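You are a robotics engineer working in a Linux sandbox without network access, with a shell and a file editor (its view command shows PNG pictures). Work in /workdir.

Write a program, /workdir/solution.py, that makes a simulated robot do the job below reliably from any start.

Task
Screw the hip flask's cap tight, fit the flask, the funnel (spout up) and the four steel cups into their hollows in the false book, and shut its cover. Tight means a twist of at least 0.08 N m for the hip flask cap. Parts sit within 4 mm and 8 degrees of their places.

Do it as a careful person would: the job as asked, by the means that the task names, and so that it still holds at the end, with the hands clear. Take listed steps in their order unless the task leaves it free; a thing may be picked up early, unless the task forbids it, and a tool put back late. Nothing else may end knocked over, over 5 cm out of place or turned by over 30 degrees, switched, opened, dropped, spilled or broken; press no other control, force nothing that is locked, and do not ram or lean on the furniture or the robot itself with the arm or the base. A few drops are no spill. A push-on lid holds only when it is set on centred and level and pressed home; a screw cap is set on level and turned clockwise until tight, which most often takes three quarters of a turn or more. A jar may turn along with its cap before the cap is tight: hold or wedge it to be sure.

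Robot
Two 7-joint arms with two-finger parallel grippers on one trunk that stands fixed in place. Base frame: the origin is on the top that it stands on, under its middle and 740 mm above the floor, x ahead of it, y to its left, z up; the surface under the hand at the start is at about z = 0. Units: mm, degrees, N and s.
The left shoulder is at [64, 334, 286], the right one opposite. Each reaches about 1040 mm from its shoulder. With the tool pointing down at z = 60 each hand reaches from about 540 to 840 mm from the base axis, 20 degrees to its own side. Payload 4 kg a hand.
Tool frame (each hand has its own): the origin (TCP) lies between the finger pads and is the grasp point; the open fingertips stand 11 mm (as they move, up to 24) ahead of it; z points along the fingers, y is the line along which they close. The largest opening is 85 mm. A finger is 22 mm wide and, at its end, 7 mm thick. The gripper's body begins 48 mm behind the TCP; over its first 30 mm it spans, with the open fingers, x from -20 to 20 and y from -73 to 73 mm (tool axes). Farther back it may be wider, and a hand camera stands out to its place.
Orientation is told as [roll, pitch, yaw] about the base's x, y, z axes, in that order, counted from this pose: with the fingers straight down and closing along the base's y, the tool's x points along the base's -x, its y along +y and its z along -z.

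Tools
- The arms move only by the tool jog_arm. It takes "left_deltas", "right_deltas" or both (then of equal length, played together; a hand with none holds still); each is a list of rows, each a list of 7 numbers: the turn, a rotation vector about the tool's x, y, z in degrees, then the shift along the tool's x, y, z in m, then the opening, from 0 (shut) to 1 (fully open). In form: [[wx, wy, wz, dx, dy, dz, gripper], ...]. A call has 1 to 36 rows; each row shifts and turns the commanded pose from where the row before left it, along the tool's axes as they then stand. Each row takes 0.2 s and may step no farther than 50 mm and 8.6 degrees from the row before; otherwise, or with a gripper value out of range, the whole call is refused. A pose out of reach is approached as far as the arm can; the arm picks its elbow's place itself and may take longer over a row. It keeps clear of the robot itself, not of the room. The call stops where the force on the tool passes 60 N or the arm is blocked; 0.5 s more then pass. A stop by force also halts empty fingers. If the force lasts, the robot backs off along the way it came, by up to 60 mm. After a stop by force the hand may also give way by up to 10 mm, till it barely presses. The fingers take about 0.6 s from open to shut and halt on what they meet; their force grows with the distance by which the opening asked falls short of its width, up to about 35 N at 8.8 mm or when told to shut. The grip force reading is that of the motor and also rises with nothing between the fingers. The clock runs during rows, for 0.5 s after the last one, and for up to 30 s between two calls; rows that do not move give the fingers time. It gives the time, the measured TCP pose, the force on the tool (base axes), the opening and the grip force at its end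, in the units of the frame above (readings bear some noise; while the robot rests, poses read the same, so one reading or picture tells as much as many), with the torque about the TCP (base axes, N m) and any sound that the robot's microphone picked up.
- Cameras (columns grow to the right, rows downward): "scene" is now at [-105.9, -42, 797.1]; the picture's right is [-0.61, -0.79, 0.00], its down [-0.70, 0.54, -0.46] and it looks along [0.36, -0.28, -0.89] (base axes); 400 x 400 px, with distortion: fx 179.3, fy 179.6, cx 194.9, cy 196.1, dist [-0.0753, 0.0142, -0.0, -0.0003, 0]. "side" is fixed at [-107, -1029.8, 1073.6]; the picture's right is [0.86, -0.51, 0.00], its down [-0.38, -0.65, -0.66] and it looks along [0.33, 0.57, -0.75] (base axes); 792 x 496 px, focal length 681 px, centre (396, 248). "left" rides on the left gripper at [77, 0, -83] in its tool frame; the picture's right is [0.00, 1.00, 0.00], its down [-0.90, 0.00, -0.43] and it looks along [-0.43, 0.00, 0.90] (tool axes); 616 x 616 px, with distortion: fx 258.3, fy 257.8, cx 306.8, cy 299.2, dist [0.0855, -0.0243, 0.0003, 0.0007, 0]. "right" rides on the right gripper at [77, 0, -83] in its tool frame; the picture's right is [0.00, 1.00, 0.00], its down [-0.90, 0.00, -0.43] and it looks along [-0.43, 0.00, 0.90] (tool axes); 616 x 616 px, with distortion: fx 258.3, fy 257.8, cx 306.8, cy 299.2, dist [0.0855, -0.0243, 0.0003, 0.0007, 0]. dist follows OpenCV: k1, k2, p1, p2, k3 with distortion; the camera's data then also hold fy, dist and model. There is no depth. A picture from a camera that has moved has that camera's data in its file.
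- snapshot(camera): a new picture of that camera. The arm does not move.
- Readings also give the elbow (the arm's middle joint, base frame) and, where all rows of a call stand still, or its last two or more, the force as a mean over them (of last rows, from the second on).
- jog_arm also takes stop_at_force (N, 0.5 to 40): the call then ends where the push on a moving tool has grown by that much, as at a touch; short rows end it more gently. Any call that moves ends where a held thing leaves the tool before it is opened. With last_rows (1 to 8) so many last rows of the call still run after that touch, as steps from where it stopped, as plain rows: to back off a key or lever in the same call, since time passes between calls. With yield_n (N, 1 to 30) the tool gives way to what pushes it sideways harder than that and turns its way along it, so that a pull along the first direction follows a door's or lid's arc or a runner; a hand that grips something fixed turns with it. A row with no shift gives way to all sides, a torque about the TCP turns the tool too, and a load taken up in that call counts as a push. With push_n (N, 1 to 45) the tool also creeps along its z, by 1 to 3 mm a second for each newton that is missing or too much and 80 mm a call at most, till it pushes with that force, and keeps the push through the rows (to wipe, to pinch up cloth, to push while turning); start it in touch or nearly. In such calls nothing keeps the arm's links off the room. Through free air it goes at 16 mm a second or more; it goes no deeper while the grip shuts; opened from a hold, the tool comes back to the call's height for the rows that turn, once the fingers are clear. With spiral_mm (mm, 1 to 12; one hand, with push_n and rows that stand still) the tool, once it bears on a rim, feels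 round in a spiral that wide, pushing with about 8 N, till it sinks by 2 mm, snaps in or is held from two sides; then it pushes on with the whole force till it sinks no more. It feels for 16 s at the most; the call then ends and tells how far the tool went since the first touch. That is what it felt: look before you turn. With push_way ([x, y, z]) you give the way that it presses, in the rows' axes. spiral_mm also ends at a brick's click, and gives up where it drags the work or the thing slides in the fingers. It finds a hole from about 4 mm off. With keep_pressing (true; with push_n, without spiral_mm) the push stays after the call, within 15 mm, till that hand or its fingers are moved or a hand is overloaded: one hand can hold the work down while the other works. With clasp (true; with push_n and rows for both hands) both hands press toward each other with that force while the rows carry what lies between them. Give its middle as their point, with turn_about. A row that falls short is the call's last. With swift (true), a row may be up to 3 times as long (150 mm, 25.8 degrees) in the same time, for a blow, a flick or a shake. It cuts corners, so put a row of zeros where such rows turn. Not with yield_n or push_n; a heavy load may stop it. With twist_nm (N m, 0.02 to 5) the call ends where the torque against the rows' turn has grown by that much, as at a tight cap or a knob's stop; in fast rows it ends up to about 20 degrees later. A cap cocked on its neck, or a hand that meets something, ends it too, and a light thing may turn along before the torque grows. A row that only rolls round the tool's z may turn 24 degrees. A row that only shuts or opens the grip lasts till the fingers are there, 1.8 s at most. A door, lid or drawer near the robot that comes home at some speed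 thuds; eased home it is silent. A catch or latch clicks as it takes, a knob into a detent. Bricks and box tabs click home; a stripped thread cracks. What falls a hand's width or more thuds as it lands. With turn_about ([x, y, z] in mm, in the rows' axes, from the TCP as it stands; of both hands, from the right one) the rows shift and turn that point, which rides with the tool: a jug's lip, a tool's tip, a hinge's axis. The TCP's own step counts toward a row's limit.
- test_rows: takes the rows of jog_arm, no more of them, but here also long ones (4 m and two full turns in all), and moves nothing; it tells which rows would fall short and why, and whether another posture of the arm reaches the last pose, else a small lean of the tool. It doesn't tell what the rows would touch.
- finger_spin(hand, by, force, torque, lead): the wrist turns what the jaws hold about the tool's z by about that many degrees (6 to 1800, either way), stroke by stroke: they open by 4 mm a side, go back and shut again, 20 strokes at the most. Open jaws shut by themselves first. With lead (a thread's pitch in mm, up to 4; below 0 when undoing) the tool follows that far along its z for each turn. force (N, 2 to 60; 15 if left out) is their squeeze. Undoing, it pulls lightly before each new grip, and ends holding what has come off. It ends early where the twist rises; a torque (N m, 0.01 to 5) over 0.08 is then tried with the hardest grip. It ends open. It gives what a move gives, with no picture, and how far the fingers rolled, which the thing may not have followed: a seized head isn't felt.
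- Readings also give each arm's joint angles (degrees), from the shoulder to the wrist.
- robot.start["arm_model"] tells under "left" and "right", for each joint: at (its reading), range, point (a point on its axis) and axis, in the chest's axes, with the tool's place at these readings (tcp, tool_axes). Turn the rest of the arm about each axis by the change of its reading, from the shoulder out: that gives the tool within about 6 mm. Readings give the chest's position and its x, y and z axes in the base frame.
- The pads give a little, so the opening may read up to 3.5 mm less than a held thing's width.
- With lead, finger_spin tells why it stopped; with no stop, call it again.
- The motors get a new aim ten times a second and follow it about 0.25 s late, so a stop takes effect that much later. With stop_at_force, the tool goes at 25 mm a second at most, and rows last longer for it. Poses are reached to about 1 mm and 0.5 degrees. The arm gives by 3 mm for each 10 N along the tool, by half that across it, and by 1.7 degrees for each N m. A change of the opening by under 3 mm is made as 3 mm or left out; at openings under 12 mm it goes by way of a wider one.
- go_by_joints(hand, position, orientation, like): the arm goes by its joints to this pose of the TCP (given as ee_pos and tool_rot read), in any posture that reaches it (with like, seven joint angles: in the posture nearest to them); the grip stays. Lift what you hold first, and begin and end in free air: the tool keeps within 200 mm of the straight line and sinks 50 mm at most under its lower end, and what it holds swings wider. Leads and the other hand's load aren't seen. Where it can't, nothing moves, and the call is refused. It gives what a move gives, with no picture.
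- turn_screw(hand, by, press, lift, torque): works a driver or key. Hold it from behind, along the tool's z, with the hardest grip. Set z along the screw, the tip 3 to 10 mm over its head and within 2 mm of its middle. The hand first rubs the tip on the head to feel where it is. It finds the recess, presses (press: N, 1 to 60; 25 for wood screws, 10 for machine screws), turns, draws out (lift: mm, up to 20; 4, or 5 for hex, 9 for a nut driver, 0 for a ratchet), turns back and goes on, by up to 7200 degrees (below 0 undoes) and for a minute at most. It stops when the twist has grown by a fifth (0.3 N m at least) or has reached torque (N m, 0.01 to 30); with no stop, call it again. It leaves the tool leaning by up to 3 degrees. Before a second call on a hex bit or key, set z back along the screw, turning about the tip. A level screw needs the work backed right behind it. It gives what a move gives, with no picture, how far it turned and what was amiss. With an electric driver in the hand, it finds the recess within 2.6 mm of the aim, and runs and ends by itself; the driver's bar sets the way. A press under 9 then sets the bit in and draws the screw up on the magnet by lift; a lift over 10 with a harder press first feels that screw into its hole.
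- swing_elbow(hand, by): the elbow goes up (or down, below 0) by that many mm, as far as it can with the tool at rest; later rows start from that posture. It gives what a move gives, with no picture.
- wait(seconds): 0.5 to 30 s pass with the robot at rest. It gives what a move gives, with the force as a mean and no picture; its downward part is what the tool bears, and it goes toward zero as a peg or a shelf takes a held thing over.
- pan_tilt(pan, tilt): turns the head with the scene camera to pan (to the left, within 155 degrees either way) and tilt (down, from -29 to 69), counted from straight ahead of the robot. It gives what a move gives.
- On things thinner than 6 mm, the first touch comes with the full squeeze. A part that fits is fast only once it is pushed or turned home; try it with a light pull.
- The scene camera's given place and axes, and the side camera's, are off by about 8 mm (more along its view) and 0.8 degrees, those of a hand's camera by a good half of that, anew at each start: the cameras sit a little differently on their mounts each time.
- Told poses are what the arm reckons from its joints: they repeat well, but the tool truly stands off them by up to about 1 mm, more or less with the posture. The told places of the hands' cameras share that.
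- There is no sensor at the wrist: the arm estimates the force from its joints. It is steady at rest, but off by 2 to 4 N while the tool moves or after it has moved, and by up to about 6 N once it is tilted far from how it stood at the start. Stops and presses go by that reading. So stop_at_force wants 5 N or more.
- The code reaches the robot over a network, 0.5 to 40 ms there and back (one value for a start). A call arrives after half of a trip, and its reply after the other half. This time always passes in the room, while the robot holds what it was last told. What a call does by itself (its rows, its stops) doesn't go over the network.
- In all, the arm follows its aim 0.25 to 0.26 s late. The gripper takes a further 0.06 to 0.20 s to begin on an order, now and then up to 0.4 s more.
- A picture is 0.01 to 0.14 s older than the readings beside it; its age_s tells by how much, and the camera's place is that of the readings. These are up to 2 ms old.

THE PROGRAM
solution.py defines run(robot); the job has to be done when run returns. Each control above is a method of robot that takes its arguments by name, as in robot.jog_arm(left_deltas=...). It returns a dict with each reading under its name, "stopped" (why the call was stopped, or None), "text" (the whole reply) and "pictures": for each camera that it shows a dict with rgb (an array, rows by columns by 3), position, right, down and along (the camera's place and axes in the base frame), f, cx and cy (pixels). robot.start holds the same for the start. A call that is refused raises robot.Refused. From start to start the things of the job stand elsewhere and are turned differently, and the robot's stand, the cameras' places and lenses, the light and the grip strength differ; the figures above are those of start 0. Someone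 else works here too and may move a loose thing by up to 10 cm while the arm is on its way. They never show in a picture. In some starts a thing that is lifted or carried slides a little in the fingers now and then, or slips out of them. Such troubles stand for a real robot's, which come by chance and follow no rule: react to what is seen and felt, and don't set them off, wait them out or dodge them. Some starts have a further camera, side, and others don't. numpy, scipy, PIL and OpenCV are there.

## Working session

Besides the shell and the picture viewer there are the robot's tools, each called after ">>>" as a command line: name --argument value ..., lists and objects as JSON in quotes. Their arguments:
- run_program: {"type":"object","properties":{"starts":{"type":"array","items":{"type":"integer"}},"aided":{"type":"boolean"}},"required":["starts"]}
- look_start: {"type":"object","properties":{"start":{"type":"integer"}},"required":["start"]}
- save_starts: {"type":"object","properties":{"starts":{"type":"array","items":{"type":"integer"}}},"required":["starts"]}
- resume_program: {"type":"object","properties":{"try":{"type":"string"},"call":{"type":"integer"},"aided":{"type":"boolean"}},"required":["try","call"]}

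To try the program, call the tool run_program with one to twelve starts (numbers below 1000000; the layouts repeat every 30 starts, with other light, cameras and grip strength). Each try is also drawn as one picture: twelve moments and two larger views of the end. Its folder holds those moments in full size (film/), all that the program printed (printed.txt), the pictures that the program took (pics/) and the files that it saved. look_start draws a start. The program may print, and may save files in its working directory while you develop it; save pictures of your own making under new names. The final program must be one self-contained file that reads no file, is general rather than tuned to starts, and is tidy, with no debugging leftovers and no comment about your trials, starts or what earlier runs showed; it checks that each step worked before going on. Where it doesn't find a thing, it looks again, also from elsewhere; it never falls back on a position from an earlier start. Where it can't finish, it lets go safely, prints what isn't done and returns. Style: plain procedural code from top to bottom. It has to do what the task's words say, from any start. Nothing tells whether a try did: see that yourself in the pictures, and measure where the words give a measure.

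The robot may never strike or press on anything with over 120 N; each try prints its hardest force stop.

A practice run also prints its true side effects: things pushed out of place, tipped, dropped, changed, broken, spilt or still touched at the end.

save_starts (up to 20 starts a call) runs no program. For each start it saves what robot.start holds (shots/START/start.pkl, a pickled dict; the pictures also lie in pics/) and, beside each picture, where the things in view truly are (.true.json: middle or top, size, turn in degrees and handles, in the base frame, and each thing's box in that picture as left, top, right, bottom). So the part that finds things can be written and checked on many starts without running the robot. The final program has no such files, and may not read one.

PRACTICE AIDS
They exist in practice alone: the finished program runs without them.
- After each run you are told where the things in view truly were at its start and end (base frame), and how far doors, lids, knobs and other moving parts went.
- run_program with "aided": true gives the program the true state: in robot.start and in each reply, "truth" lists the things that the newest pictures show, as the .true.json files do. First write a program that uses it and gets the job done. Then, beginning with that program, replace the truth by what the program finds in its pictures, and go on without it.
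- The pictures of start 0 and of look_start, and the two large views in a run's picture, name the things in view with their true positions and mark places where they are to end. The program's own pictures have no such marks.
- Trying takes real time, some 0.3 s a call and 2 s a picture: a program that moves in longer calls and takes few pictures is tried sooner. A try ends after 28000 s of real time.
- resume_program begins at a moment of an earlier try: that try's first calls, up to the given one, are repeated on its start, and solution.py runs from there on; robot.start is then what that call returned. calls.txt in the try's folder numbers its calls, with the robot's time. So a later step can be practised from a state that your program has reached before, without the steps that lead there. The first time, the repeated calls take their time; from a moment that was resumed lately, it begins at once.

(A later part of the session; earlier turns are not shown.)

```bash
cd /workdir && cat src/70_carry.py
```

```text
# ---------------------------------------------------------------- planning grips

BACK_OFF, LIFT = 70.0, 55.0


def new_grip(tip, tilt, width, yaw=0, cost=0.0, packs=False, then=np.eye(4)):
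    """A grip with the middle of the fingertips at tip (along the heading yaw, and up) in the thing's frame.

    packs tells whether the thing can be set into its hollow with it.
    """
    pose = turn("z", yaw) @ shift(tip[0], 0, tip[1]) @ hand_down(0, tilt) @ shift(z=-fingertip(width)) @ then
    return Record(pose=pose, tilt=tilt, width=width, cost=cost, packs=packs)


def past(height, depth, tilt):
    """Where the fingertips are when they reach depth beyond a height on the thing's axis."""
    return -depth * np.sin(np.radians(tilt)), height - depth * np.cos(np.radians(tilt))


def grips_for(kind):
    """The grips from above, more or less tilted, and those from the side by which a thing is turned over."""
    tilts = {tilt: (tilt / 18) ** 2 for tilt in (0, 15, -15, 30, -30, 45, -45)}
    if kind == "cup":
        return ([new_grip(past(36, 11, tilt), tilt, 37, 0, cost, True) for tilt, cost in {**tilts, 60: 12}.items()]
                + [new_grip(past(34, 5, tilt), tilt, 37, 0, 14) for tilt in (60, 85, -85, 105)]
                + [new_grip(past(20, 6, tilt), tilt, 33, 0, 9) for tilt in (120, 135, -135, 180)]
                + [new_grip(past(18.5, 5, 90), 90, 37, 0, 35, then=turn("z", side)) for side in (90, -90)]
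                + [new_grip((0, 27), 0, 6, 0, 35, then=shift(y=side)) for side in (15.4, -15.4)])
    if kind == "funnel":
        return ([new_grip(past(31, 5.5 * np.cos(np.radians(tilt)), tilt), tilt, 8.6, 0, 2 * cost, True) for tilt, cost in tilts.items()]
                + [new_grip((-8.5, 11.7), 60, 38, 0, 30)] + [new_grip(past(4, 8, tilt), tilt, 38, 0, 9) for tilt in (110, -110)])
    if kind == "cap":
        sines = {tilt: np.sin(np.radians(tilt)) for tilt in tilts}
        return ([new_grip((-7 * sines[tilt], 2.4 + 11 * abs(sines[tilt])), tilt, 18.5, 0, cost, tilt == 0) for tilt, cost in tilts.items()]
                + [new_grip((side * x, z), side * tilt, 18.5, 0, cost) for side in (1, -1)
                   for x, z, tilt, cost in ((0, 10, 45, 18), (-2.2, 11.7, 60, 9), (-6.5, 7.5, 90, 4), (-2.2, 3.3, 120, 9))]
                + [new_grip((0, 12.6), 180, 18.5, 0, 9)]
                + [new_grip((-6.5, 7.5), 90, 15, 0, 25, then=turn("z", side)) for side in (90, -90)])
    return ([new_grip((0, CAP_SEAT + 2.4), 0, 18.5, 0, 6)] * (kind != "flask")
            + [new_grip(past(80, 10, tilt), tilt, 58, 90, cost / 2) for tilt, cost in {**tilts, 60: 12}.items()]
            + [new_grip(past(82, 8, tilt), tilt, 20, 0, cost / 2) for tilt, cost in tilts.items() if kind == "flask"]
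            + [new_grip(past(47, max(5 - abs(lean) / 6, 2), side * (90 - lean)), side * (90 - lean), 58, 90, (lean / 12) ** 2, abs(lean) <= 20)
               for lean in (0, 6, -6, 12, -12, 20, -20, 30, -30) for side in (1, -1)])


def spun(kind, poses):
    """The poses, each with all the turns about the thing's axis that leave it looking the same."""
    return np.asarray(poses)[..., None, :, :] @ turn("z", np.arange(0, 360, 180 if "flask" in kind else 15))


def grip_costs(hand, kind, poses, grip, bodies, slack, least_room=0.5):
    """What it costs to take up or set down a thing in each of the poses with a grip, and the joints at each.

    The fingers come and go along the tool's axis, opened wider by slack; the thing goes straight up or down.
    """
    tools = (poses @ grip.pose).reshape(-1, 4, 4)
    costs, joints = np.full(len(tools), np.inf), np.zeros((len(tools), 6))
    slant = abs(grip.pose[2, 1]) + (0.6 if "flask" in kind else 0.135)
    level = np.flatnonzero((np.abs(tools[:, 2, 1]) < slant) & (tools[:, 2, 2] < -0.05))
    if len(level):
        path = [shift(z=z) @ tools[level] for z in (LIFT, 20)] + [tools[level] @ shift(z=-z) for z in (0, 15, 35, BACK_OFF)]
        run, able = follow(hand, np.stack(path, 1))
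        level, run = level[able], run[able]
    if len(level):
        load = load_spheres(Record(kind=kind, grip=grip.pose))
        empty = clearance(hand, run[:, 2:].reshape(-1, 6), grip.width + slack, bodies).reshape(-1, 4)
        loaded = clearance(hand, run[:, :2].reshape(-1, 6), grip.width, bodies, load).reshape(-1, 2)
        room = np.minimum(empty.min(1), loaded.min(1))
        costs[level] = np.where(room > least_room, 2 * strain(run).max(1) + 12 / np.maximum(room, 0.5), np.inf)
        joints[level] = run[:, 2]
    for shunned_hand, pose in W.shunned:
        alike = (length(tools[:, :3, 3] - pose[:3, 3]) < 25) & (np.abs(tools[:, :3, :3] - pose[:3, :3]).max((1, 2)) < 0.35)
        costs += 15 * alike * (shunned_hand == hand)
    return costs.reshape(poses.shape[:-2]), joints.reshape(poses.shape[:-2] + (6,))


def grip_obstacles(hand, thing=None):
    """What will be in a hand's way, but for one thing, once the other arm is parked."""
    other = OTHER[hand]
    arm = arm_solids(other) if is_parked(other) else [rod(W.shoulder[other], W.shoulder[other] + UPPER_ARM * UP, 62, "arm")]
    return obstacles(hand, [thing], other_arm=False) + arm


def free_spots(thing, room):
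    """Places on the table with room round them, out of the cover's reach and away from the edges."""
    spots = table_cells(50, 0)
    spots = spots[inland(spots) > 110]
    bodies = stand_solids()[:2] + [block(W.book, (-250, 90), (-122, 122), (0, 140))]
    bodies += [body for other in W.things if other is not thing for body in thing_solids(other)]
    free = np.min([distance_to(body, spots + 15 * UP) for body in bodies], 0) > room
    return spots[free & (np.min([length((spots - foot)[:, :2]) for foot in W.shoulder.values()], 0) > 280)]


def held_grip(hand):
    return changed(W.grip[hand], pose=W.held[hand].grip)


def ways_to_take(thing):
    """For each hand and grip with which the thing can be had, the best way, as (cost, hand, grip, pose, joints)."""
    for hand in OTHER:
        if W.held[hand] is thing:
            return [(0.0, hand, held_grip(hand), thing.pose, joints_now(hand))]
    ways, poses = [], spun(thing.kind, thing.pose)
    for hand in [hand for hand in OTHER if W.held[hand] is None]:
        bodies = grip_obstacles(hand, thing)
        for grip in grips_for(thing.kind):
            costs, joints = grip_costs(hand, thing.kind, poses, grip, bodies, 14)
            costs = costs + effort(joints_now(hand), joints) / 2 + grip.cost + change_cost(hand)
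            best = np.argmin(costs)
            if np.isfinite(costs[best]):
                ways.append((costs[best], hand, grip, poses[best], joints[best]))
    return ways


def best_move(thing, ways, targets, extra=0.0, final=False):
    """The cheapest way to bring the thing to one of the target poses, each of which may bear an extra cost."""
    best, targets = Record(cost=np.inf), spun(thing.kind, targets)
    for cost, hand, grip, pose, first in sorted(ways, key=lambda way: way[0]):
        if cost + np.min(extra) < best.cost:
            costs, joints = grip_costs(hand, thing.kind, targets, grip, grip_obstacles(hand, thing), 4)
            costs = cost + costs + effort(first, joints) / 2 + np.reshape(extra, (-1, 1))
            index = np.unravel_index(np.argmin(costs), costs.shape)
            if costs[index] < best.cost:
                best = Record(cost=costs[index], hand=hand, grip=grip, start=pose, target=targets[index], cover=W.cover, final=final)
    return best


def relay_poses(thing, hands):
    """Poses in which the thing could be put aside on the table, within good reach of one of the hands."""
    spots = free_spots(thing, 95 if "flask" in thing.kind else 70)
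    reach = np.min([np.abs(length((spots - W.shoulder[hand])[:, :2]) - 450) for hand in hands], 0)
    way = length(spots - thing.pose[:3, 3]) + length(spots - W.book[:3, 3]) / 2 + reach
    rests = [turn("z", yaw) @ resting(thing.kind, lean) for lean in LEANS[thing.kind]
             if lean == 0 or "flask" in thing.kind or lean < angle_between(thing.pose[:3, 2], UP) + 60
             for yaw in (range(0, 360, 30) if lean % 180 or "flask" in thing.kind else (0,))]
    return (frame(spots[np.argsort(way)[:40:2]])[:, None] @ np.array(rests)).reshape(-1, 4, 4)


def handling_costs(hand, thing, poses, grip, slack=14):
    """What it costs to take up or set down the thing with a grip in each of the poses, from whichever side is best."""
    return grip_costs(hand, thing.kind, spun(thing.kind, poses), grip, grip_obstacles(hand, thing), slack)[0].min(1)


def plan_relay(thing, ways, onward, further=0):
    """A move to where the thing can be had with one of the onward (cost, hand, grip), after up to further more such moves."""
    if not ways or not onward:
        return Record(cost=np.inf)
    hands = sorted({way[1] for way in onward + ways * further})
    poses = np.vstack([relay_poses(thing, [hand]) for hand in hands]) if further else relay_poses(thing, hands)
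    costs = np.min([cost + handling_costs(hand, thing, poses, grip) for cost, hand, grip in onward], 0)
    moves = [handling_costs(hand, thing, poses, grip) + grip.cost / 2 for hand in hands for grip in grips_for(thing.kind) if further]
    for _ in range(further):
        costs = np.min([costs] + [at_poses + np.min(at_poses + costs) + 60 for at_poses in moves], 0)
    return best_move(thing, ways, poses, costs + 25)


def cover_choices():
    """While planning, suppose the cover as it is and then swung the other way. Yields what each costs."""
    now = W.cover
    try:
        yield 0
        W.cover = other_cover_angle()
        yield 18
    finally:
        W.cover = now


def plan_carry(thing, targets, packing):
    """The next move toward one of the targets: straight there, or to where the thing can be gripped anew."""
    plans, ways, onward = [], {}, []
    for toll in cover_choices():
        ways[toll] = [(cost + toll, *rest) for cost, *rest in ways_to_take(thing) if thing.grip is None or not toll]
        plans.append(best_move(thing, [way for way in ways[toll] if way[2].packs or not packing], targets, final=True))
    if min(plan.cost for plan in plans) > 30:
        for toll in cover_choices():
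            onward += [(handling_costs(hand, thing, targets, grip, 4).min() + grip.cost + toll + 8 * (hand not in W.calibrated), hand, grip)
                       for hand in OTHER for grip in grips_for(thing.kind) if grip.packs or not packing]
        onward = sorted((way for way in onward if np.isfinite(way[0])), key=lambda way: way[0])
        plans += [plan_relay(thing, ways[toll], onward[:10]) for toll in cover_choices()]
    if np.isinf(min(plan.cost for plan in plans)):
        plans += [plan_relay(thing, ways[toll], onward, 2) for toll in cover_choices()]
    return min(plans, key=lambda plan: plan.cost)


# ---------------------------------------------------------------- taking up and setting down

def lose(thing, why):
    """Note that a thing is not where it was taken to be, so that it is searched for."""
    for hand in OTHER:
        if W.held[hand] is thing:
            W.held[hand] = None
    W.things = [other for other in W.things if other is not thing]
    W.last_seen.append(middle_of(thing))
    raise Trouble(f"the {thing.kind} {why}")


def check_resting(hand, thing):
    """Look whether a thing still rests where it did, and measure its pose anew."""
    view, axes = look(hand), frame(middle_of(thing))
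    views = thing.views[:2] + [view]
    bodies = screens_near(axes[:3, 3], views, [thing])
    turning = 0 if "flask" not in thing.kind and abs(thing.pose[2, 2]) > 0.99 else 2
    if hand not in W.calibrated or not edges_in_sight(thing.kind, thing.pose, [view], bodies):
        return
    pose, score = refine(thing.kind, thing.pose, [view], bodies, axes, (2.5, 2.5, 0, 0, 0, turning), 0.004)
    if score < 0.33:
        lose(thing, "is not where it was")
    if length(step_between(thing.pose, pose)) > 2.5:
        views = [view]
    thing.pose = refine(thing.kind, pose, views, bodies, axes, (0.5, 0.5, 0, 0, 0, turning / 2))[0]
    thing.views = views[::-1]
    if set_right_way_round(thing, [view], 0.25):
        raise Trouble(f"the {thing.kind} lies the other way round")


def check_held(hand):
    """Look how the held thing now sits in the fingers. Gives the picture.

    A small thing that has slid is not fitted anywhere before it has been set down and gripped anew.
    """
    thing, view = W.held[hand], look(hand)
    if hand not in W.calibrated:
        return view
    pose, score = fit_held(thing, view)
    if score > 0.3:
        thing.pose, thing.grip = pose, inverse(pose) @ view.tool
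    slide = step_between(thing.first_grip @ shift(z=16), thing.grip @ shift(z=16))
    slid = score < 0.37 or length(slide[:3]) > 2.5 or length(slide[3:]) > 7
    if slid and W.grip[hand].packs and "flask" not in thing.kind and thing.slides < 3:
        W.grip[hand].packs, thing.slides = False, thing.slides + 1
    return view


def note_grip(hand, thing, grip, tool):
    """Note that a hand holds a thing; tool is the tool's pose in the thing's frame."""
    W.held[hand], W.grip[hand] = thing, changed(grip)
    thing.grip, thing.first_grip, thing.views, thing.hollow = tool, tool, [], None


def settle(hand, pose):
    """Go to a pose nearby as exactly as the joints allow."""
    move(hand, [pose], 6, rest=1)
    for _ in range(2):
        if length(step_between(pose, tool_pose(hand))[:3]) > 0.5:
            correct(hand)
            move(hand, [pose], 6, rest=1)


def take(hand, thing, grip, pose):
    """Grip a thing that rests in the given one of its like poses, and lift it."""
    use(hand)
    thing.pose = pose
    set_opening(hand, grip.width + 14)
    W.shunned.append((hand, pose @ grip.pose))
    travel(hand, follow(hand, pose @ grip.pose @ shift(z=[0, -BACK_OFF]))[0][1])
    check_resting(hand, thing)
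    tool = thing.pose @ grip.pose
    if not robot_accepts(hand, [tool @ shift(z=-35), tool, shift(z=20) @ tool]):
        raise Trouble(f"the {hand} arm cannot reach the {thing.kind} that way")
    move(hand, [tool @ shift(z=-BACK_OFF + 10), tool @ shift(z=-32)], 14)
    correct(hand)
    move(hand, [tool @ shift(z=-28), tool], 5, stop_at_force=12)
    if length(step_between(tool, tool_pose(hand))[:3]) > 0.8:
        settle(hand, tool)
    set_opening(hand, grip.width - 10)
    if abs(W.reading[hand + "_width"] - grip.width) > 4.5:
        let_go(hand, grip.width + 14)
        lose(thing, "did not come to lie between the fingers")
    W.shunned.pop()
    seat = inverse(tool_pose(hand)) @ thing.pose
    note_grip(hand, thing, grip, grip.pose @ shift(*(inverse(grip.pose)[:3, 3] - seat[:3, 3]) * (1, 0, 1)))
    move(hand, shift(z=[3, 10, LIFT]) @ W.aim[hand], 16, rest=1)
    check_held(hand)


def let_go(hand, opening):
    thing, W.held[hand] = W.held[hand], None
    if thing is not None:
        thing.grip = None
    set_opening(hand, opening)
    move(hand, [W.aim[hand] @ shift(z=-20)], 7)
    move(hand, [W.aim[hand] @ shift(z=20 - BACK_OFF)], 20, rest=1)


def line_up(hand, target, in_book):
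    """Hold the thing just over a target, looking again as long as it is found to have slid. Gives the last picture."""
    thing, view, before = W.held[hand], check_held(hand), None
    for _ in range(4):
        cost = grip_costs(hand, thing.kind, target[None], held_grip(hand), grip_obstacles(hand, thing), 2, -2.0)[0][0]
        if np.isinf(cost) or in_book and not W.grip[hand].packs:
            raise Trouble(f"the {thing.kind} has slid in the fingers")
        if before is not None and length(step_between(before, thing.grip)) < 6:
            break
        before = thing.grip
        if jog(hand, [shift(z=18) @ target @ thing.grip], 5, rest=1, stop_at_force=10) and in_book:
            W.grip[hand].packs = False
            raise Trouble(f"the {thing.kind} meets something over its hollow")
        view = check_held(hand)
    return view


def lower(hand, tool, overshoot):
    """Go straight down to a pose, but stop at a light touch. Tells whether the tool got there."""
    jog(hand, [shift(z=-overshoot) @ tool], 3, stop_at_force=6)
    return tool_pose(hand)[2, 3] < tool[2, 3] + 2 + overshoot


def feel_for_table(hand, target):
    """Lower the held thing till it bears on the table. An early touch counts if it comes twice alike. Tells whether it bears."""
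    line_up(hand, target, False)
    before = np.inf
    for _ in range(4):
        if lower(hand, target @ W.held[hand].grip, 4) or abs(W.aim[hand][2, 3] - before) < 1.5:
            return True
        before = W.aim[hand][2, 3]
        move(hand, [shift(z=6) @ W.aim[hand]], 4)
    return False


def feel_into_hollow(hand, hollow):
    """Lower the held thing into a hollow, trying a little to all sides where it meets the rim. Tells whether it went in."""
    thing = W.held[hand]
    for offsets in ([(0, 0), (1.3, 0), (-1.3, 0)], [(0, 0), (0, 1.3), (0, -1.3)], [(2.4, 0), (-2.4, 0), *product((1.5, -1.5), repeat=2)]):
        book, count, _ = fit_book([line_up(hand, W.book @ hollow, True)], W.book, (4, 3, 2))
        tool = (book if count > 40 else W.book) @ hollow @ thing.grip
        for x, y in offsets:
            moved = frame(x * np.cross(UP, tool[:3, 1]) + y * tool[:3, 1]) @ tool
            settle(hand, shift(z=14.5) @ moved)
            if lower(hand, moved, 2):
                return True
            move(hand, [shift(z=4) @ W.aim[hand]], 4)
    return False


def set_down(hand, target, hollow):
    """Bring the held thing over a target on the table or else over a hollow, lower it till it bears, and let go."""
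    thing, in_book = W.held[hand], hollow is not None
    if in_book and not W.grip[hand].packs:
        raise Trouble(f"the {thing.kind} has slid in the fingers")
    tool = (W.book @ hollow if in_book else target) @ thing.grip
    W.shunned.append((hand, tool))
    travel(hand, follow(hand, shift(z=[0, LIFT]) @ tool)[0][1])
    if not (feel_into_hollow(hand, hollow) if in_book else feel_for_table(hand, target)):
        W.grip[hand].packs = False
        raise Trouble(f"the {thing.kind} does not go down into its place")
    W.shunned.pop()
    thing.pose, thing.hollow = W.book @ hollow if in_book else target, hollow
    let_go(hand, W.grip[hand].width + (5 if in_book else 9))
    if not in_book:
        check_resting(hand, thing)


def make_move(thing, plan, packing=False):
    """Carry out a planned move, or else the step that has to come before it. Tells whether the move itself was made."""
    if np.isinf(plan.cost):
        make_room(thing)
    elif abs(plan.cover - W.cover) > 20:
        swing_cover(plan.cover)
    elif W.held[OTHER[plan.hand]] is None and not is_parked(OTHER[plan.hand]):
        park(OTHER[plan.hand])
    else:
        hollow = inverse(W.book) @ plan.target if packing and plan.final else None
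        if W.held[plan.hand] is not thing:
            take(plan.hand, thing, plan.grip, plan.start)
        set_down(plan.hand, plan.target, hollow)
        return True
    return False


def put_aside(thing):
    """Bring a thing to any free place on the table. Tells whether there was a way."""
    for _ in range(3):
        ways = ways_to_take(thing)
        plan = best_move(thing, ways, relay_poses(thing, [way[1] for way in ways] or OTHER))
        if np.isinf(plan.cost) or make_move(thing, plan):
            return np.isfinite(plan.cost)
    return False


def make_room(thing):
    """For want of a way to move a thing, put it down if it is held, or else put a near neighbour of it aside."""
    loose = [other for other in W.things if other.hollow is None and (other is not thing or thing.grip is not None)]
    for other in sorted(loose, key=lambda other: length(middle_of(other) - middle_of(thing))):
        if length(middle_of(other) - middle_of(thing)) < 110 and put_aside(other):
            return
    raise Trouble(f"there is no way to move the {thing.kind}")


def empty_hands(but=None):
    for thing in list(W.held.values()):
        if thing is not None and thing is not but and not put_aside(thing):
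            raise Trouble(f"there is nowhere to put the {thing.kind}")


def carry(thing, targets, packing=False):
    """Bring a thing to one of the targets, which for packing are poses in the book's frame."""
    empty_hands(but=thing)
    for _ in range(10):
        plan = plan_carry(thing, W.book @ targets if packing else targets, packing)
        if make_move(thing, plan, packing) and plan.final:
            return
    raise Trouble(f"the {thing.kind} does not get any nearer to its place")
```

```bash
cd /workdir && cat src/75_cover.py src/85_pack.py src/90_run.py
```

```text
# ---------------------------------------------------------------- the cover

FORK_OPENING = 40.0


def other_cover_angle():
    """The cover stays put wide open, and by the friction of its hinge also upright."""
    return COVER_UPRIGHT if W.cover > 120 else COVER_OPEN


def fork_poses(start, end, place, heading, swivel, steepness, flip):
    """Tool poses in which the open fingers, astride an edge of the cover, swing it from one angle to another.

    The edge's place and outward heading are in the cover's frame. The finger on the cover's lower side bears it.
    """
    angle = np.linspace(start, end, int(abs(end - start) / 4) + 2)
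    bearing = np.interp(angle, (74, 88) if end < start else (97, 112), (1, -1))
    angle, bearing = np.r_[start, angle, end], np.r_[0.3 * bearing[0] * (start > 120), bearing, bearing[-1] * (end < 20)]
    lean = np.interp(angle, (3.5, 90, 90 + 1300 / steepness), (52, 28 - steepness, -steepness))
    swivel = swivel - 0.45 * heading * np.sin(np.radians(angle))
    depth = np.interp(angle, (3.5, 5, 8, 12), (5, 6, 10, 14)) - 9 * np.abs(np.sin(np.radians(swivel)))
    edge = cover_frame(angle) @ shift(*place) @ turn("z", heading) @ turn("y", -lean)
    tips = edge @ shift(-depth, 0, bearing * (FORK_OPENING / 2 - 2)) @ turn("z", swivel)
    poses = tips @ pointing((0, 0, 0), (-1, 0, 0), (0, 0, flip)) @ shift(z=-fingertip(FORK_OPENING))
    if end < 20:
        poses[-1] = frame(9 * (W.book @ turn("z", heading))[:3, 0]) @ poses[-1]
    return np.array([poses[0] @ shift(z=-45), *poses, poses[-1] @ shift(z=-45)])


def plan_swing(end):
    """Ways to swing the cover to an angle, as (cost, hand, poses, first posture), the best first."""
    edges = [((COVER_WIDTH, y), 0) for y in (-85, -40, 40, 85)] + [((155, 122 * side), 90 * side) for side in (-1, 1)]
    plans = []
    for hand in OTHER:
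        bodies = [body for body in grip_obstacles(hand) if body.name not in ("book", "cover")]
        for (place, heading), swivel, steepness, flip in product(edges, (-40, -20, 0, 20, 40), (28, 42), (-1, 1)):
            poses = fork_poses(W.cover, end, place, heading, swivel, steepness, flip)
            joints, able = follow(hand, poses)
            if able:
                room = clearance(hand, joints, FORK_OPENING, bodies).min()
                cost = effort(joints_now(hand), joints[0]) + 3 * strain(joints).max() + (abs(swivel) + 3 * steepness) / 10 + abs(heading) / 45
                if room > 4:
                    plans.append((cost + 40 / room + change_cost(hand), hand, poses, joints[0]))
    return sorted(plans, key=lambda plan: plan[0])


def cover_angle(views):
    """The angle at which the cover's red border fits the pictures best, and the share of it that does."""
    points, inward = polygon_edge([(40, -122), (COVER_WIDTH, -122), (COVER_WIDTH, 122), (40, 122)], 0, 6)
    points, inward = points[inward[:, 0] < 0.5], inward[inward[:, 0] < 0.5]
    angles = np.arange(0, COVER_OPEN + 0.1, 0.25)
    border, ahead, outside = (apply(cover_frame(angles), points + 1.5 * inward + step) for step in (0, np.cross(UP, inward), -inward))
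    found, count = 0, 12
    for view in views:
        red = cv2.GaussianBlur(colours(view) @ np.float32([0, -1, 2]), (0, 0), 0.7)
        red = np.clip((red - np.median(red[view.blind == 0])) / 0.15 - 1, 0, 1)
        pixels, normals = edge_normals(view, border, ahead - border, outside - border)
        beside = pixels + normals * (2 + 5 * view.focal[0] / length(border - eye(view)))[..., None]
        shows = in_sight(view, border, [body for body in view.screens if body.name not in ("book", "cover")])
        shows &= np.abs(unit(apply(inverse(cover_frame(angles)), eye(view))[:, ::2])[:, 1:]) > 0.15
        found, count = found + np.sum((sample(red, pixels) - sample(red, beside)) * shows, 1), count + shows.sum(1)
    return angles[np.argmax(found / count)], np.max(found / count)


def check_cover(hand):
    """Measure the angle at which the cover now stands."""
    views, face = [], cover_frame(W.cover)[:3, 2] * (1 if W.cover < 80 else -1)
    for _ in range(4):
        views.append(look_at(hand, apply(cover_frame(W.cover), (110, 0, 0)) + 6 * face, 280, views, face=face))
        angle, share = cover_angle(views)
        if share > 0.4 and (len(views) > 1 or abs(angle - W.cover) < 5):
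            W.cover, W.cover_known = angle, True
            if angle > 80:
                look_at(hand, apply(W.book, (0, 0, INSERT_TOP)), 240)
            return
    book = find_book(views)
    if book is not None:
        note_book(book)
    if book is not None or W.cover > 20:
        raise Trouble("the cover is not to be seen")
    W.cover_known = True


def swing_cover(end):
    empty_hands()
    for _, hand, poses, first in plan_swing(end)[:10]:
        use(hand)
        set_opening(hand, FORK_OPENING)
        if try_travel(hand, first) and robot_accepts(hand, poses[1:]):
            W.cover_known = False
            move(hand, poses[1:3], 12)
            move(hand, poses[3:-4], 14)
            W.cover = end
            move(hand, poses[-4:-1], 3, rest=1)
            move(hand, poses[-1:], 20)
            return check_cover(hand)
    if end > 20 or W.cover < 120:
        raise Trouble("no hand can swing the cover")
    swing_cover(COVER_UPRIGHT)
    return swing_cover(end)


def press_cover(hand, force):
    """Press the cover home with the shut fingers. Gives the height at which they found it."""
    y, yaw, tilt = combinations((0, -60, 60), np.arange(0, 360, 30), (0, -15, 15, -30, 30))
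    poses = W.book @ shift(60, y, 95) @ hand_down(yaw, tilt) @ shift(z=-fingertip(0))
    poses = poses[follow(hand, shift(z=[0, -50])[None] @ poses[:, None])[1]]
    set_opening(hand, 0)
    joints, costs = posture_costs(hand, poses)
    pose = poses[go_to_best(hand, joints, costs + angle_between(poses[:, :3, 2], -UP) / 4, "over the cover")]
    jog(hand, [shift(z=-46 - 0.35 * force) @ pose], 4, stop_at_force=force)
    height = apply(tool_pose(hand), [(x, 0, fingertip(0)) for x in (-11, 11)])[:, 2].min()
    move(hand, [pose], 12)
    return height


def shut_cover():
    if W.cover > 20:
        swing_cover(COVER_AJAR)
    hand = nearest_hand()
    use(hand)
    for force in (10, 40):
        gap = press_cover(hand, force) - HINGE[2] - 2
        if gap < 2.5:
            W.cover, W.shut = 0.0, True
            return
        if gap > 12:
            break
    raise Trouble("the cover does not shut")


# ---------------------------------------------------------------- packing

def pack(kind):
    """Fill all the hollows for a kind of thing."""
    while empty_hollows(kind):
        find_missing(kind)
        if empty_hollows(kind):
            carry(the(kind), np.array(empty_hollows(kind)), packing=True)


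def inspect_book():
    """Look into the book from three sides, to see that all that is packed sits in its hollow."""
    hand = nearest_hand()
    use(hand)
    views = close_views(hand, apply(W.book, (0, 0, 25)), 3, 220)
    for thing in W.things:
        if not (sits_in_hollow(thing, views, 0.35) or sits_in_hollow(thing, close_views(hand, middle_of(thing), 3), 0.35)):
            lose(thing, "does not sit in its hollow")


# ---------------------------------------------------------------- the job

def begin(robot):
    W.robot, W.reading = robot, robot.start
    W.shoulder = {"left": np.array([60, 330, 285.8]), "right": np.array([60, -330, 285.8])}
    W.head = np.array([-150.0, -20.0, 800.0])
    W.aim = {hand: tool_pose(hand) for hand in OTHER}
    W.opening = {hand: FULL_OPENING for hand in OTHER}
    W.mount = {hand: np.eye(4) for hand in OTHER}
    W.held, W.grip, W.parked = (dict.fromkeys(OTHER) for _ in range(3))
    W.parts, W.things, W.walls, W.clutter = list(PARTS), [], [], []
    W.book_views, W.shunned, W.calibrated = [], [], set()
    W.book, W.cover, W.last_seen = None, COVER_OPEN, []
    W.table, W.cover_known, W.tight, W.shut, W.dice = None, True, False, False, np.random.default_rng(0)


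def undone():
    """What is still to be done."""
    loose = missing() + [thing.kind for thing in W.things if thing.hollow is None]
    return (["the cap is not tight"] * (not W.tight) + [f"a {kind} is not in its hollow" for kind in loose if kind != "cap"]
            + ["the cover is not shut"] * (not W.shut))


def do_job():
    """Do what is still to be done, in the order of the task."""
    if W.table is None:
        find_workplace()
    if not W.cover_known:
        check_cover(nearest_hand())
    if "cap" in W.parts:
        start_cap()
    if not W.tight:
        tighten_cap()
    for kind in ("capped flask", "funnel", "cup"):
        pack(kind)
    if W.cover > 80:
        inspect_book()
    shut_cover()


def back_off():
    """After trouble, bring the hands out into free air: an empty one back along its fingers, a laden one upward."""
    for hand in sorted(OTHER, key=lambda hand: W.held[hand] is not None):
        width = W.reading[hand + "_width"]
        if W.held[hand] is not None:
            jog(hand, [shift(z=np.clip(110 - W.aim[hand][2, 3], 0, LIFT)) @ W.aim[hand]], 12)
        elif W.aim[hand][2, 3] < 70 or clearance(hand, joints_now(hand)[None], width, obstacles(hand))[0] < 12:
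            let_go(hand, width + 8)


def retire(hand):
    """Let go safely and take the hand away."""
    back_off()
    try:
        empty_hands()
    except Trouble:
        if W.held[hand] is not None and inland(W.aim[hand][:3, 3]) > 40:
            jog(hand, [shift(z=-W.aim[hand][2, 3]) @ W.aim[hand]], 4, stop_at_force=6)
            let_go(hand, W.grip[hand].width + 9)
    park(hand)


def run(robot):
    begin(robot)
    troubles, least_undone = [], len(undone())
    while undone() and len(troubles) < 16 and max(map(troubles.count, troubles), default=0) < 6:
        try:
            if troubles:
                back_off()
                if troubles.count(troubles[-1]) % 2 == 0:
                    empty_hands()
            do_job()
        except (Trouble, robot.Refused) as trouble:
            print(f"At {W.reading['time']:.0f} s: {trouble}.")
            troubles = troubles * (len(undone()) >= least_undone) + [str(trouble)]
            least_undone = min(least_undone, len(undone()))
    for hand in sorted(OTHER, key=lambda hand: W.held[hand] is not None) if W.table is not None else ():
        try:
            retire(hand)
        except (Trouble, robot.Refused) as trouble:
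            print(f"At the end: {trouble}.")
    print("Not done: " + "; ".join(undone()) + "." if undone() else "The job is done.")
```

```bash
cd /workdir && cat src/50_find.py src/80_cap.py
```

```text
# ---------------------------------------------------------------- finding the things

@lru_cache(16)
def edge_field(view, blur):
    """For each pixel, the doubled direction across the edge there, about 1 long on a clear edge's middle line."""
    if blur:
        return cv2.GaussianBlur(edge_field(view, 0), (0, 0), blur)
    smooth = cv2.GaussianBlur(colours(view), (0, 0), 0.6) * np.float32([1, 1.3, 0.7])
    across, down = cv2.Scharr(smooth, -1, 1, 0) / 32, cv2.Scharr(smooth, -1, 0, 1) / 32
    xx, yy, xy = np.sum(across ** 2, -1), np.sum(down ** 2, -1), np.sum(across * down, -1)
    strength = (np.sqrt(xx + yy) + 1e-6) * np.sqrt(2 * cv2.GaussianBlur(xx + yy, (0, 0), 2) + 0.04 ** 2)
    return np.stack([xx - yy, 2 * xy], -1) * (view.heeded / strength)[..., None]


def edges_in_sight(kind, pose, views, bodies):
    """For each view that shows a fair part of the thing: the view, and the points and directions of the edges."""
    sights = []
    for view in views:
        points, along = outline(kind, apply(inverse(pose), eye(view)))
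        shows = in_sight(view, apply(pose, points), bodies[view])
        if shows.mean() > 0.25:
            sights.append((view, apply(pose, points[shows]), along[shows] @ pose[:3, :3].T))
    return sights


def agreement(sights, changes, blur):
    """How well the edges fit the pictures after each of the small changes of pose: about 0 by chance, 1 at best."""
    total, count = np.zeros(len(changes)), 6.0
    for view, points, along in sights:
        x, y = unit(project(view, points + 0.1 * along) - project(view, points)).T
        field = sample(edge_field(view, blur), project(view, apply(changes, points).astype(np.float32)))
        total += field[..., 0] @ (y * y - x * x) - field[..., 1] @ (2 * x * y)
        count += len(points)
    return total / count


def screens_near(place, views, without=()):
    """For each view, the bodies that may hide something near the place."""
    things = [body for thing in W.things if thing not in without for body in thing_solids(thing)]
    return {view: [body for body in view.screens + things if hidden(eye(view), place, [body], 70)[0]] for view in views}


def refine(kind, pose, views, bodies, axes, spread, stiffness=0.0):
    """Climb to the best fit nearby, by shifts and turns along the axes of the given frame that are about spread large."""
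    spread = np.array(spread, float)
    wide = np.stack(combinations(*[np.linspace(-2, 2, 2 * int(size / step) + 1) * (size >= step)
                                   for size, step in zip(spread, (0.6, 0.6, 0.6, 2, 2, 2))]), -1)
    near = np.stack(combinations(*[(-1 / max(size, 1), 0, 1 / max(size, 1)) if size else (0,) for size in spread]), -1)
    found, start, score = np.zeros(6), pose, 0.0
    for rounds, blur in (([wide, near, near / 2], 1.2), ([near / n for n in (2, 2, 4, 4, 8, 16)], 0)):
        sights = edges_in_sight(kind, pose, views, bodies)
        for tries in rounds:
            steps = found + tries
            poses = axes @ nudge(steps * spread) @ inverse(axes) @ start
            scores = agreement(sights, poses @ inverse(pose), blur)
            best = np.argmax(scores - (stiffness + 1e-6) * np.sum(steps ** 2, 1))
            found, score = steps[best], scores[best]
        pose = poses[best]
    return pose, score


def rough_fits(kind, poses, shifts, views, bodies, count=3):
    """The few best of the poses, each moved by whichever of the shifts suits it best."""
    scores = np.array([agreement(edges_in_sight(kind, pose, views, bodies), shifts, 1.2) for pose in poses])
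    return [shifts[np.argmax(scores[i])] @ poses[i] for i in np.argsort(-scores.max(1))[:count]]


def fit_resting(kind, lean, place, views, bodies, reach=21.0):
    """The best pose near a place of a thing that rests there in the given way, and its score."""
    is_round = "flask" not in kind and lean % 180 == 0
    yaws = [0] if is_round else np.arange(0, 360 if lean else 180, 10 if "flask" in kind else 20)
    shifts = shift(*combinations(*[np.arange(-reach, reach + 1, 3)] * 2))
    fits = [refine(kind, pose, views, bodies, frame(apply(pose, MIDDLE[kind] * UP)), (1.5, 1.5, 0, 0, 0, 0 if is_round else 4))
            for pose in rough_fits(kind, frame(place) @ turn("z", yaws) @ resting(kind, lean), shifts, views, bodies)]
    return max(fits, key=lambda fit: fit[1])


def mouth_shows(pose, views):
    """How clearly the pictures show the cap's mouth, a bright rim round a dark hole, at the lower end of a pose."""
    rim, hole = (apply(pose, circle_edge(0, 0, radius, 0)[0]) for radius in (8.1, 6.0))
    total = 0.0
    for view in views:
        sight = pose[:3, 3] - eye(view)
        facing = unit(sight) @ pose[:3, 2]
        if facing > 0.45 and in_sight(view, rim, view.screens).all():
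            contrast = sample(colours(view), project(view, rim)) - sample(colours(view), project(view, hole))
            total += (np.median(contrast[:, 0]) - 0.2) * (600 * facing / length(sight)) ** 2
    return total


def neck_shows(kind, pose, views):
    """How well the edges of the flask's neck alone fit the pictures."""
    sights = []
    for view, points, along in edges_in_sight(kind, pose, views, {view: view.screens for view in views}):
        on_neck = apply(inverse(pose), points)[:, 2] > CAP_SEAT + 1
        sights.append((view, points[on_neck], along[on_neck]))
    return agreement(sights, shift(*combinations(*[(-1, -0.5, 0, 0.5, 1)] * 2)), 0).max()


def set_right_way_round(thing, views, doubt=0.0):
    """Cap and flask look much alike end for end: reverse the pose if the pictures say so. Tells whether they did."""
    reverse = thing.pose @ shift(z=2 * MIDDLE[thing.kind]) @ turn("y", 180)
    gain = 0.0
    if thing.kind == "cap":
        gain = mouth_shows(reverse, views) - mouth_shows(thing.pose, views)
    elif "flask" in thing.kind and thing.pose[2, 2] < 0.8:
        gain = neck_shows(thing.kind, reverse, views) - neck_shows(thing.kind, thing.pose, views)
    if gain > doubt:
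        thing.pose = reverse
    return gain > doubt


def fit_held(thing, view):
    """The best pose of a held thing, and its score. That it has slid between the pads is believed only on clear evidence."""
    pads, half = view.tool @ shift(z=16), W.reading[view.name + "_width"] / 2
    view = changed(view, blind=view.blind & view.blind.all(1, keepdims=True))
    bodies = screens_near(pads[:3, 3], [view], [thing])
    bodies[view] += [block(view.tool, (-12, 12), (side * (half + 0.8), side * (half + 15)), (-70, fingertip(2 * half)))
                         for side in (-1, 1)]
    taken, reach = view.tool @ inverse(thing.first_grip), 26 if "flask" in thing.kind else 10
    x, z = combinations(np.arange(-reach, reach + 1, 2), np.arange(-8, 13, 2))
    turned = pads @ turn("y", np.arange(-20, 21, 4)) @ inverse(pads) @ taken
    slid = rough_fits(thing.kind, turned, pads @ shift(x, 0, z) @ inverse(pads), [view], bodies, 5)
    spread = (0.8, 0.59, 1.1, 3 if thing.kind in ("cup", "funnel") else 1, 2.5, 0)
    fits = [refine(thing.kind, pose, [view], bodies, pads, spread, 0.02 if pose is taken else 0.002) for pose in [taken] + slid]
    counts = [1 + sum(len(sight[1]) for sight in edges_in_sight(thing.kind, pose, [view], bodies)) for pose, _ in fits]
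    doubt = 0.25 if thing.kind == "cap" else 0.1
    return fits[np.argmax([fit[1] * min(counts[i] / counts[0], 1) - doubt * (i > 0) for i, fit in enumerate(fits)])]


def oddness(view, points):
    """How much the picture changes along the wood's grain at the points of a grid laid along it; NaN if unseen."""
    colour = ndimage.gaussian_filter(sample(colours(view), project(view, points)), (0.8, 0.8, 0), order=(1, 0, 0))
    odd = np.clip(length(colour * [1, 1.5, 0.7]) * 12 - 0.25, 0, 1)
    seen = in_sight(view, points) & (length(points - eye(view)) < 600)
    coarse = hidden(eye(view), points[::2, ::2], view.screens + [block(W.book, (-90, 90), (-122, 122), (0, WALL_TOP))], 6)
    seen &= ~np.kron(coarse, np.ones((2, 2), bool))[:len(seen), :seen.shape[1]]
    seen = ndimage.binary_erosion(seen, iterations=2)
    share = ndimage.gaussian_filter(seen.astype(float), 4)
    return np.where(share > 0.6, ndimage.gaussian_filter(odd * seen, 4), np.nan)


def odd_places(views, pitch=2.5):
    """Places on the table where the pictures show something other than wood, the clearest first."""
    corners = apply(turn("z", -W.grain) @ W.table, [(x, y, 0) for x in W.table_x for y in W.table_y])
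    points = grid_points(turn("z", W.grain), *np.c_[corners.min(0), corners.max(0)][:2], pitch, 14)
    for view in views:
        if view.odd is None:
            view.odd = oddness(view, points).astype(np.float32)
    odd = np.ma.masked_invalid([view.odd for view in views])
    odd = np.exp(np.ma.log(odd + 0.02).mean(0)).filled(0) * (inland(points) > 5)
    peaks = (odd == ndimage.maximum_filter(odd, 13)) & (odd > 0.07)
    return points[peaks][np.argsort(-odd[peaks])] * (1, 1, 0)


def best_views(place, views, count=4):
    """The views that show a place best."""
    around = place + np.array([(0, 0, 15), (15, 0, 5), (-15, 0, 5), (0, 15, 5), (0, -15, 5)])
    views = [view for view in views if in_sight(view, around, view.screens).sum() > 3]
    views.sort(key=lambda view: length(eye(view) - place))
    return [view for view in views[:count] if length(eye(view) - place) < 620]


def identify(place, views, choices):
    """Of the choices of kind and lean, the thing that best fits the pictures of a place, and its score."""
    views = best_views(place, views)
    bodies, found = screens_near(place, views), (None, 0.0)
    taken = [body for thing in W.things for body in thing_solids(thing)] + book_solids() + stand_solids()
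    for kind, lean in choices if views else ():
        pose, score = fit_resting(kind, lean, place, views, bodies, 48 if "flask" in kind else 27)
        thing = new_thing(kind, pose, [view for view in views if in_sight(view, apply(pose, hull_points(kind)), view.screens).mean() > 0.6])
        room = min(inland(middle_of(thing)) + 25 * ("flask" not in kind), *(distance_to(body, middle_of(thing)) for body in taken))
        if score > found[1] and thing.views and room > 5:
            set_right_way_round(thing, views)
            found = thing, score
    return found


def missing():
    kinds = list(W.parts)
    for thing in W.things:
        kinds.remove(thing.kind)
    return kinds


def explained(place, within=22):
    return any(distance_to(body, place + 12 * UP) < within for thing in W.things for body in thing_solids(thing))


# ---------------------------------------------------------------- the cap

def the(kind):
    """The handiest thing of a kind that is not packed yet."""
    loose = [thing for thing in W.things if thing.kind == kind and thing.hollow is None]
    if not loose:
        raise Trouble(f"a {kind} is nowhere to be seen")
    return min(loose, key=lambda thing: min([way[0] for way in ways_to_take(thing)], default=np.inf)) if loose[1:] else loose[0]


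def ready_cap(cap):
    """Move the cap, if need be, to where a hand can take it from straight above. Gives that hand."""
    empty_hands(but=cap)
    for _ in range(8):
        square = [min([way[:2] for way in ways_to_take(cap) if way[2].packs], default=(np.inf,)) for _ in cover_choices()]
        if square[0][0] < 25:
            return square[0][1]
        if square[1][0] < 20:
            swing_cover(other_cover_angle())
            continue
        onward = [(0, hand, grips_for("cap")[0]) for hand in sorted(W.calibrated)]
        plan = min([plan_relay(cap, [(cost + toll, *rest) for cost, *rest in ways_to_take(cap)], onward, 2)
                    for toll in cover_choices()], key=lambda plan: plan.cost)
        if np.isinf(plan.cost) and np.isfinite(square[0][0]):
            return square[0][1]
        make_move(cap, plan)
    raise Trouble("there is no way to take the cap")


def turning_poses(hand, axis, tool):
    """The tool's pose turned clockwise about the z axis of a frame, from one end of the wrist's roll to the other."""
    poses = axis @ turn("z", np.arange(0, 360, 8)) @ inverse(axis) @ tool
    roll = solve(hand, poses)[:, 5]
    return poses[np.argsort(roll)][np.abs(np.sort(roll)) < 155]


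def rest_of_turn(hand, poses):
    return poses[np.argmin(length(step_between(W.aim[hand], poses))):]


def room_to_turn(hand, place, bodies):
    """The clearance of a hand that turns the cap of a flask standing at a place; below 0 if it is out of reach."""
    poses = turning_poses(hand, frame(place), frame(place + CAP_SEAT * UP) @ grips_for("cap")[0].pose)[::3]
    joints = solve(hand, np.vstack([poses, shift(z=75) @ poses]))
    return clearance(hand, joints, 30, bodies).min() if in_range(joints).all() and strain(joints).min() < 0.7 else -1.0


def stand_flask(hand, flask):
    """Stand the flask, unless it already stands so, where the hand can turn above it and it can turn along."""
    bodies = grip_obstacles(hand, flask)
    free = min(distance_to(body, flask.pose[:3, 3] + z * UP) for body in bodies for z in (3, 35, 90))
    if flask.grip is None and flask.pose[2, 2] > 0.99 and free > 33 and room_to_turn(hand, flask.pose[:3, 3], bodies) > 10:
        return
    spots = np.array([spot for spot in free_spots(flask, 70) if room_to_turn(hand, spot, bodies) > 20])
    if not len(spots):
        raise Trouble("there is no room to cap the flask")
    spots = spots[np.argsort(length(spots - flask.pose[:3, 3]))[:30]]
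    carry(flask, (frame(spots)[:, None] @ turn("z", np.arange(0, 180, 20))).reshape(-1, 4, 4))


def flask_below(flask, view, reach):
    """The pose of the standing flask in a picture taken from over its neck, however it is turned."""
    place = flask.pose[:3, 3] * (1, 1, 0)
    pose, score = fit_resting("flask", 0, place, [view], screens_near(place, [view], [flask]), reach)
    if score < 0.28:
        lose(flask, "does not stand where it did")
    return min(spun("flask", pose), key=lambda like: length(step_between(flask.pose, like)))


def set_cap_on(hand, flask, cap):
    """Fetch the cap and set it level on the neck, with the wrist wound back."""
    if cap.grip is None:
        ways = [way for way in ways_to_take(cap) if way[2].packs and way[1] == hand]
        if not ways:
            raise Trouble("the cap cannot be taken from above")
        take(hand, cap, *min(ways, key=lambda way: way[0])[2:4])
    over = frame(apply(flask.pose, (NECK_TOP + 35) * UP))
    travel(hand, solve(hand, turning_poses(hand, over, over @ cap.first_grip)[0]))
    spin = turn("z", np.degrees(np.arctan2(cap.pose[1, 0], cap.pose[0, 0])))
    for height in (10, 3):
        flask.pose = flask_below(flask, check_held(hand), 9)
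        if not W.grip[hand].packs:
            raise Trouble("the cap has slid in the fingers")
        settle(hand, frame(apply(flask.pose, (NECK_TOP + height) * UP)) @ spin @ cap.grip)
    jog(hand, [shift(z=-12) @ W.aim[hand]], 1.5, stop_at_force=7)


def start_cap():
    """Set the cap on the standing flask and give it its first turn. It has caught if the flask can be lifted by it."""
    find_missing("flask", "cap")
    flask, cap = the("flask"), the("cap")
    hand = ready_cap(cap)
    stand_flask(hand, flask)
    set_cap_on(hand, flask, cap)
    move(hand, rest_of_turn(hand, turning_poses(hand, frame(cap.pose[:3, 3]), W.aim[hand])), push_n=6)
    W.aim[hand] = tool_pose(hand)
    flask.pose = flask_below(flask, look(hand), 6)
    hanging = inverse(tool_pose(hand)) @ flask.pose
    move(hand, shift(z=[3, 10, 30, 60]) @ W.aim[hand] @ turn("z", [0, 0, 0, -30]), 10, rest=1)
    view = look(hand)
    bodies = screens_near(flask.pose[:3, 3], [view], [flask, cap])
    left_behind, lifted = (refine("flask", pose, [view], bodies, pose, (1.5, 1.5, 1.5, 0, 0, 4))[1]
                           for pose in (flask.pose, view.tool @ hanging))
    if lifted < left_behind:
        raise Trouble("the cap has not caught on the thread")
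    W.things = [thing for thing in W.things if thing is not cap]
    W.parts = ["capped flask"] + PARTS[2:]
    flask.kind, flask.pose = "capped flask", view.tool @ hanging
    note_grip(hand, flask, grips_for(flask.kind)[0], inverse(hanging))


def meeting(hand, flask):
    """Where to hold the flask by its cap, as low as can be, for the other hand to grip its body: the pose and that grip."""
    helper, spots = OTHER[hand], table_cells(50, 0)
    spots = spots[(inland(spots) > 110) & (length((spots - W.shoulder[helper])[:, :2]) < 1020)]
    heights, yaws = combinations((12, 35, 70, 110, 160), np.arange(0, 360, 15))
    poses = (frame(spots)[:, None] @ shift(z=heights) @ turn("z", yaws)).reshape(-1, 4, 4)
    joints = solve(hand, poses @ flask.grip)
    poses = poses[in_range(joints) & (joints[:, 5] < 30) & (strain(joints) < 0.7)]
    holds = [new_grip(past(height, depth, tilt), tilt, width, yaw)
             for tilt, height in ((90, 45), (75, 38), (-90, 50), (-75, 50), (-60, 50)) for depth, width, yaw in ((5, 20, 0), (14, 58, 90))]
    bodies = {side: obstacles(side, [flask], other_arm=False) for side in OTHER}
    costs, postures = map(np.array, zip(*[grip_costs(helper, flask.kind, poses, hold, bodies[helper], 24) for hold in holds]))
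    costs += poses[:, 2, 3] / 12 + length(poses[:, :3, 3] - flask.pose[:3, 3]) / 100
    found = []
    for i, j in zip(*np.unravel_index(np.argsort(costs, None)[:min(np.isfinite(costs).sum(), 400)], costs.shape)):
        turning = solve(hand, poses[j] @ turn("z", -np.arange(0, 121, 20)) @ flask.grip)
        room = min(clearance(hand, turning, 18, arm_solids(helper, postures[i, j])[:7]).min(),
                   clearance(hand, turning, 18, bodies[hand], load_spheres(flask)).min())
        if room > 8:
            found.append((costs[i, j] + 100 / room, poses[j], holds[i]))
        if len(found) == 20:
            break
    if not found:
        raise Trouble("there is no place where both hands reach the flask")
    return min(found, key=lambda choice: choice[0])[1:]


def hold_body(hand, flask):
    """Bring the flask, which hangs by its cap from the hand, between the fingers of the other hand."""
    helper = OTHER[hand]
    pose, hold = meeting(hand, flask)
    W.shunned.append((helper, pose @ hold.pose))
    travel(hand, solve(hand, pose @ flask.grip))
    check_held(hand)
    settle(hand, pose @ flask.grip)
    set_opening(helper, hold.width + 24)
    travel(helper, follow(helper, pose @ hold.pose @ shift(z=[0, -BACK_OFF]))[0][1])
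    move(helper, [pose @ hold.pose], 6, rest=1, stop_at_force=12)
    settle(helper, pose @ hold.pose)
    if abs(set_opening(helper, hold.width - 10) - hold.width) > 4.5:
        let_go(helper, hold.width + 24)
        raise Trouble("the other hand has not got hold of the flask")
    return hold


def hand_over(hand, grip):
    """Note that what a hand held is now borne by the other one."""
    thing, W.held[hand] = W.held[hand], None
    note_grip(OTHER[hand], thing, grip, inverse(thing.pose) @ tool_pose(OTHER[hand]))


def tighten_cap():
    """Hold the flask's body in one hand and turn the cap with the other till the wrist feels that it is tight."""
    find_missing("capped flask")
    flask = the("capped flask")
    by_cap = grips_for(flask.kind)[0]
    hand = next((hand for hand in OTHER if W.held[hand] is flask and W.grip[hand].width == by_cap.width), None)
    if hand is None:
        hand = nearest_hand()
        stand_flask(hand, flask)
        take(hand, flask, by_cap, min(spun(flask.kind, flask.pose), key=lambda pose: abs(solve(hand, pose @ by_cap.pose)[5])))
    helper, hold = OTHER[hand], hold_body(hand, flask)
    poses = turning_poses(hand, flask.pose, W.aim[hand])
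    clear = clearance(hand, solve(hand, poses), 30, obstacles(hand, other_arm=False) + arm_solids(helper)[:7]) > 4
    runs = np.cumsum(~clear)
    poses = poses[clear & (runs == runs[-len(rest_of_turn(hand, poses))])]
    hand_over(hand, hold)
    turned, stroke = 0, rest_of_turn(hand, poses)
    while turned < 450:
        move(hand, shift(z=-PITCH * (turned + 8 * np.arange(len(stroke))).clip(0, 450) / 360) @ stroke)
        turned, stroke = turned + 8 * (len(stroke) - 1), poses
        if turned < 450:
            stroke = poses[-(470 - turned) // 8 - 1:]
            set_opening(hand, 30)
            move(hand, shift(z=-PITCH * turned / 360) @ stroke[::-1])
            set_opening(hand, 0)
    for torque in (0.2, 0.2, 0.15, 0.15, 0.1):
        why = take_reading(hand, W.robot.finger_spin(hand=hand, by=120, force=30, torque=torque, lead=PITCH))
        W.aim[hand], W.opening[hand] = tool_pose(hand), W.reading[hand + "_width"]
        if why and "torque asked for" in why:
            break
    else:
        raise Trouble("the cap does not get tight")
    if abs(W.reading[helper + "_width"] - hold.width) > 4.5:
        lose(flask, "has slipped out of the fingers")
    W.tight = True
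    settle(hand, shift(z=-PITCH * 1.2) @ rest_of_turn(hand, poses)[0])
    if abs(set_opening(hand, 0) - by_cap.width) > 4.5:
        raise Trouble("the cap is not between the fingers")
    hand_over(helper, by_cap)
    let_go(helper, hold.width + 24)
    check_held(hand)
```

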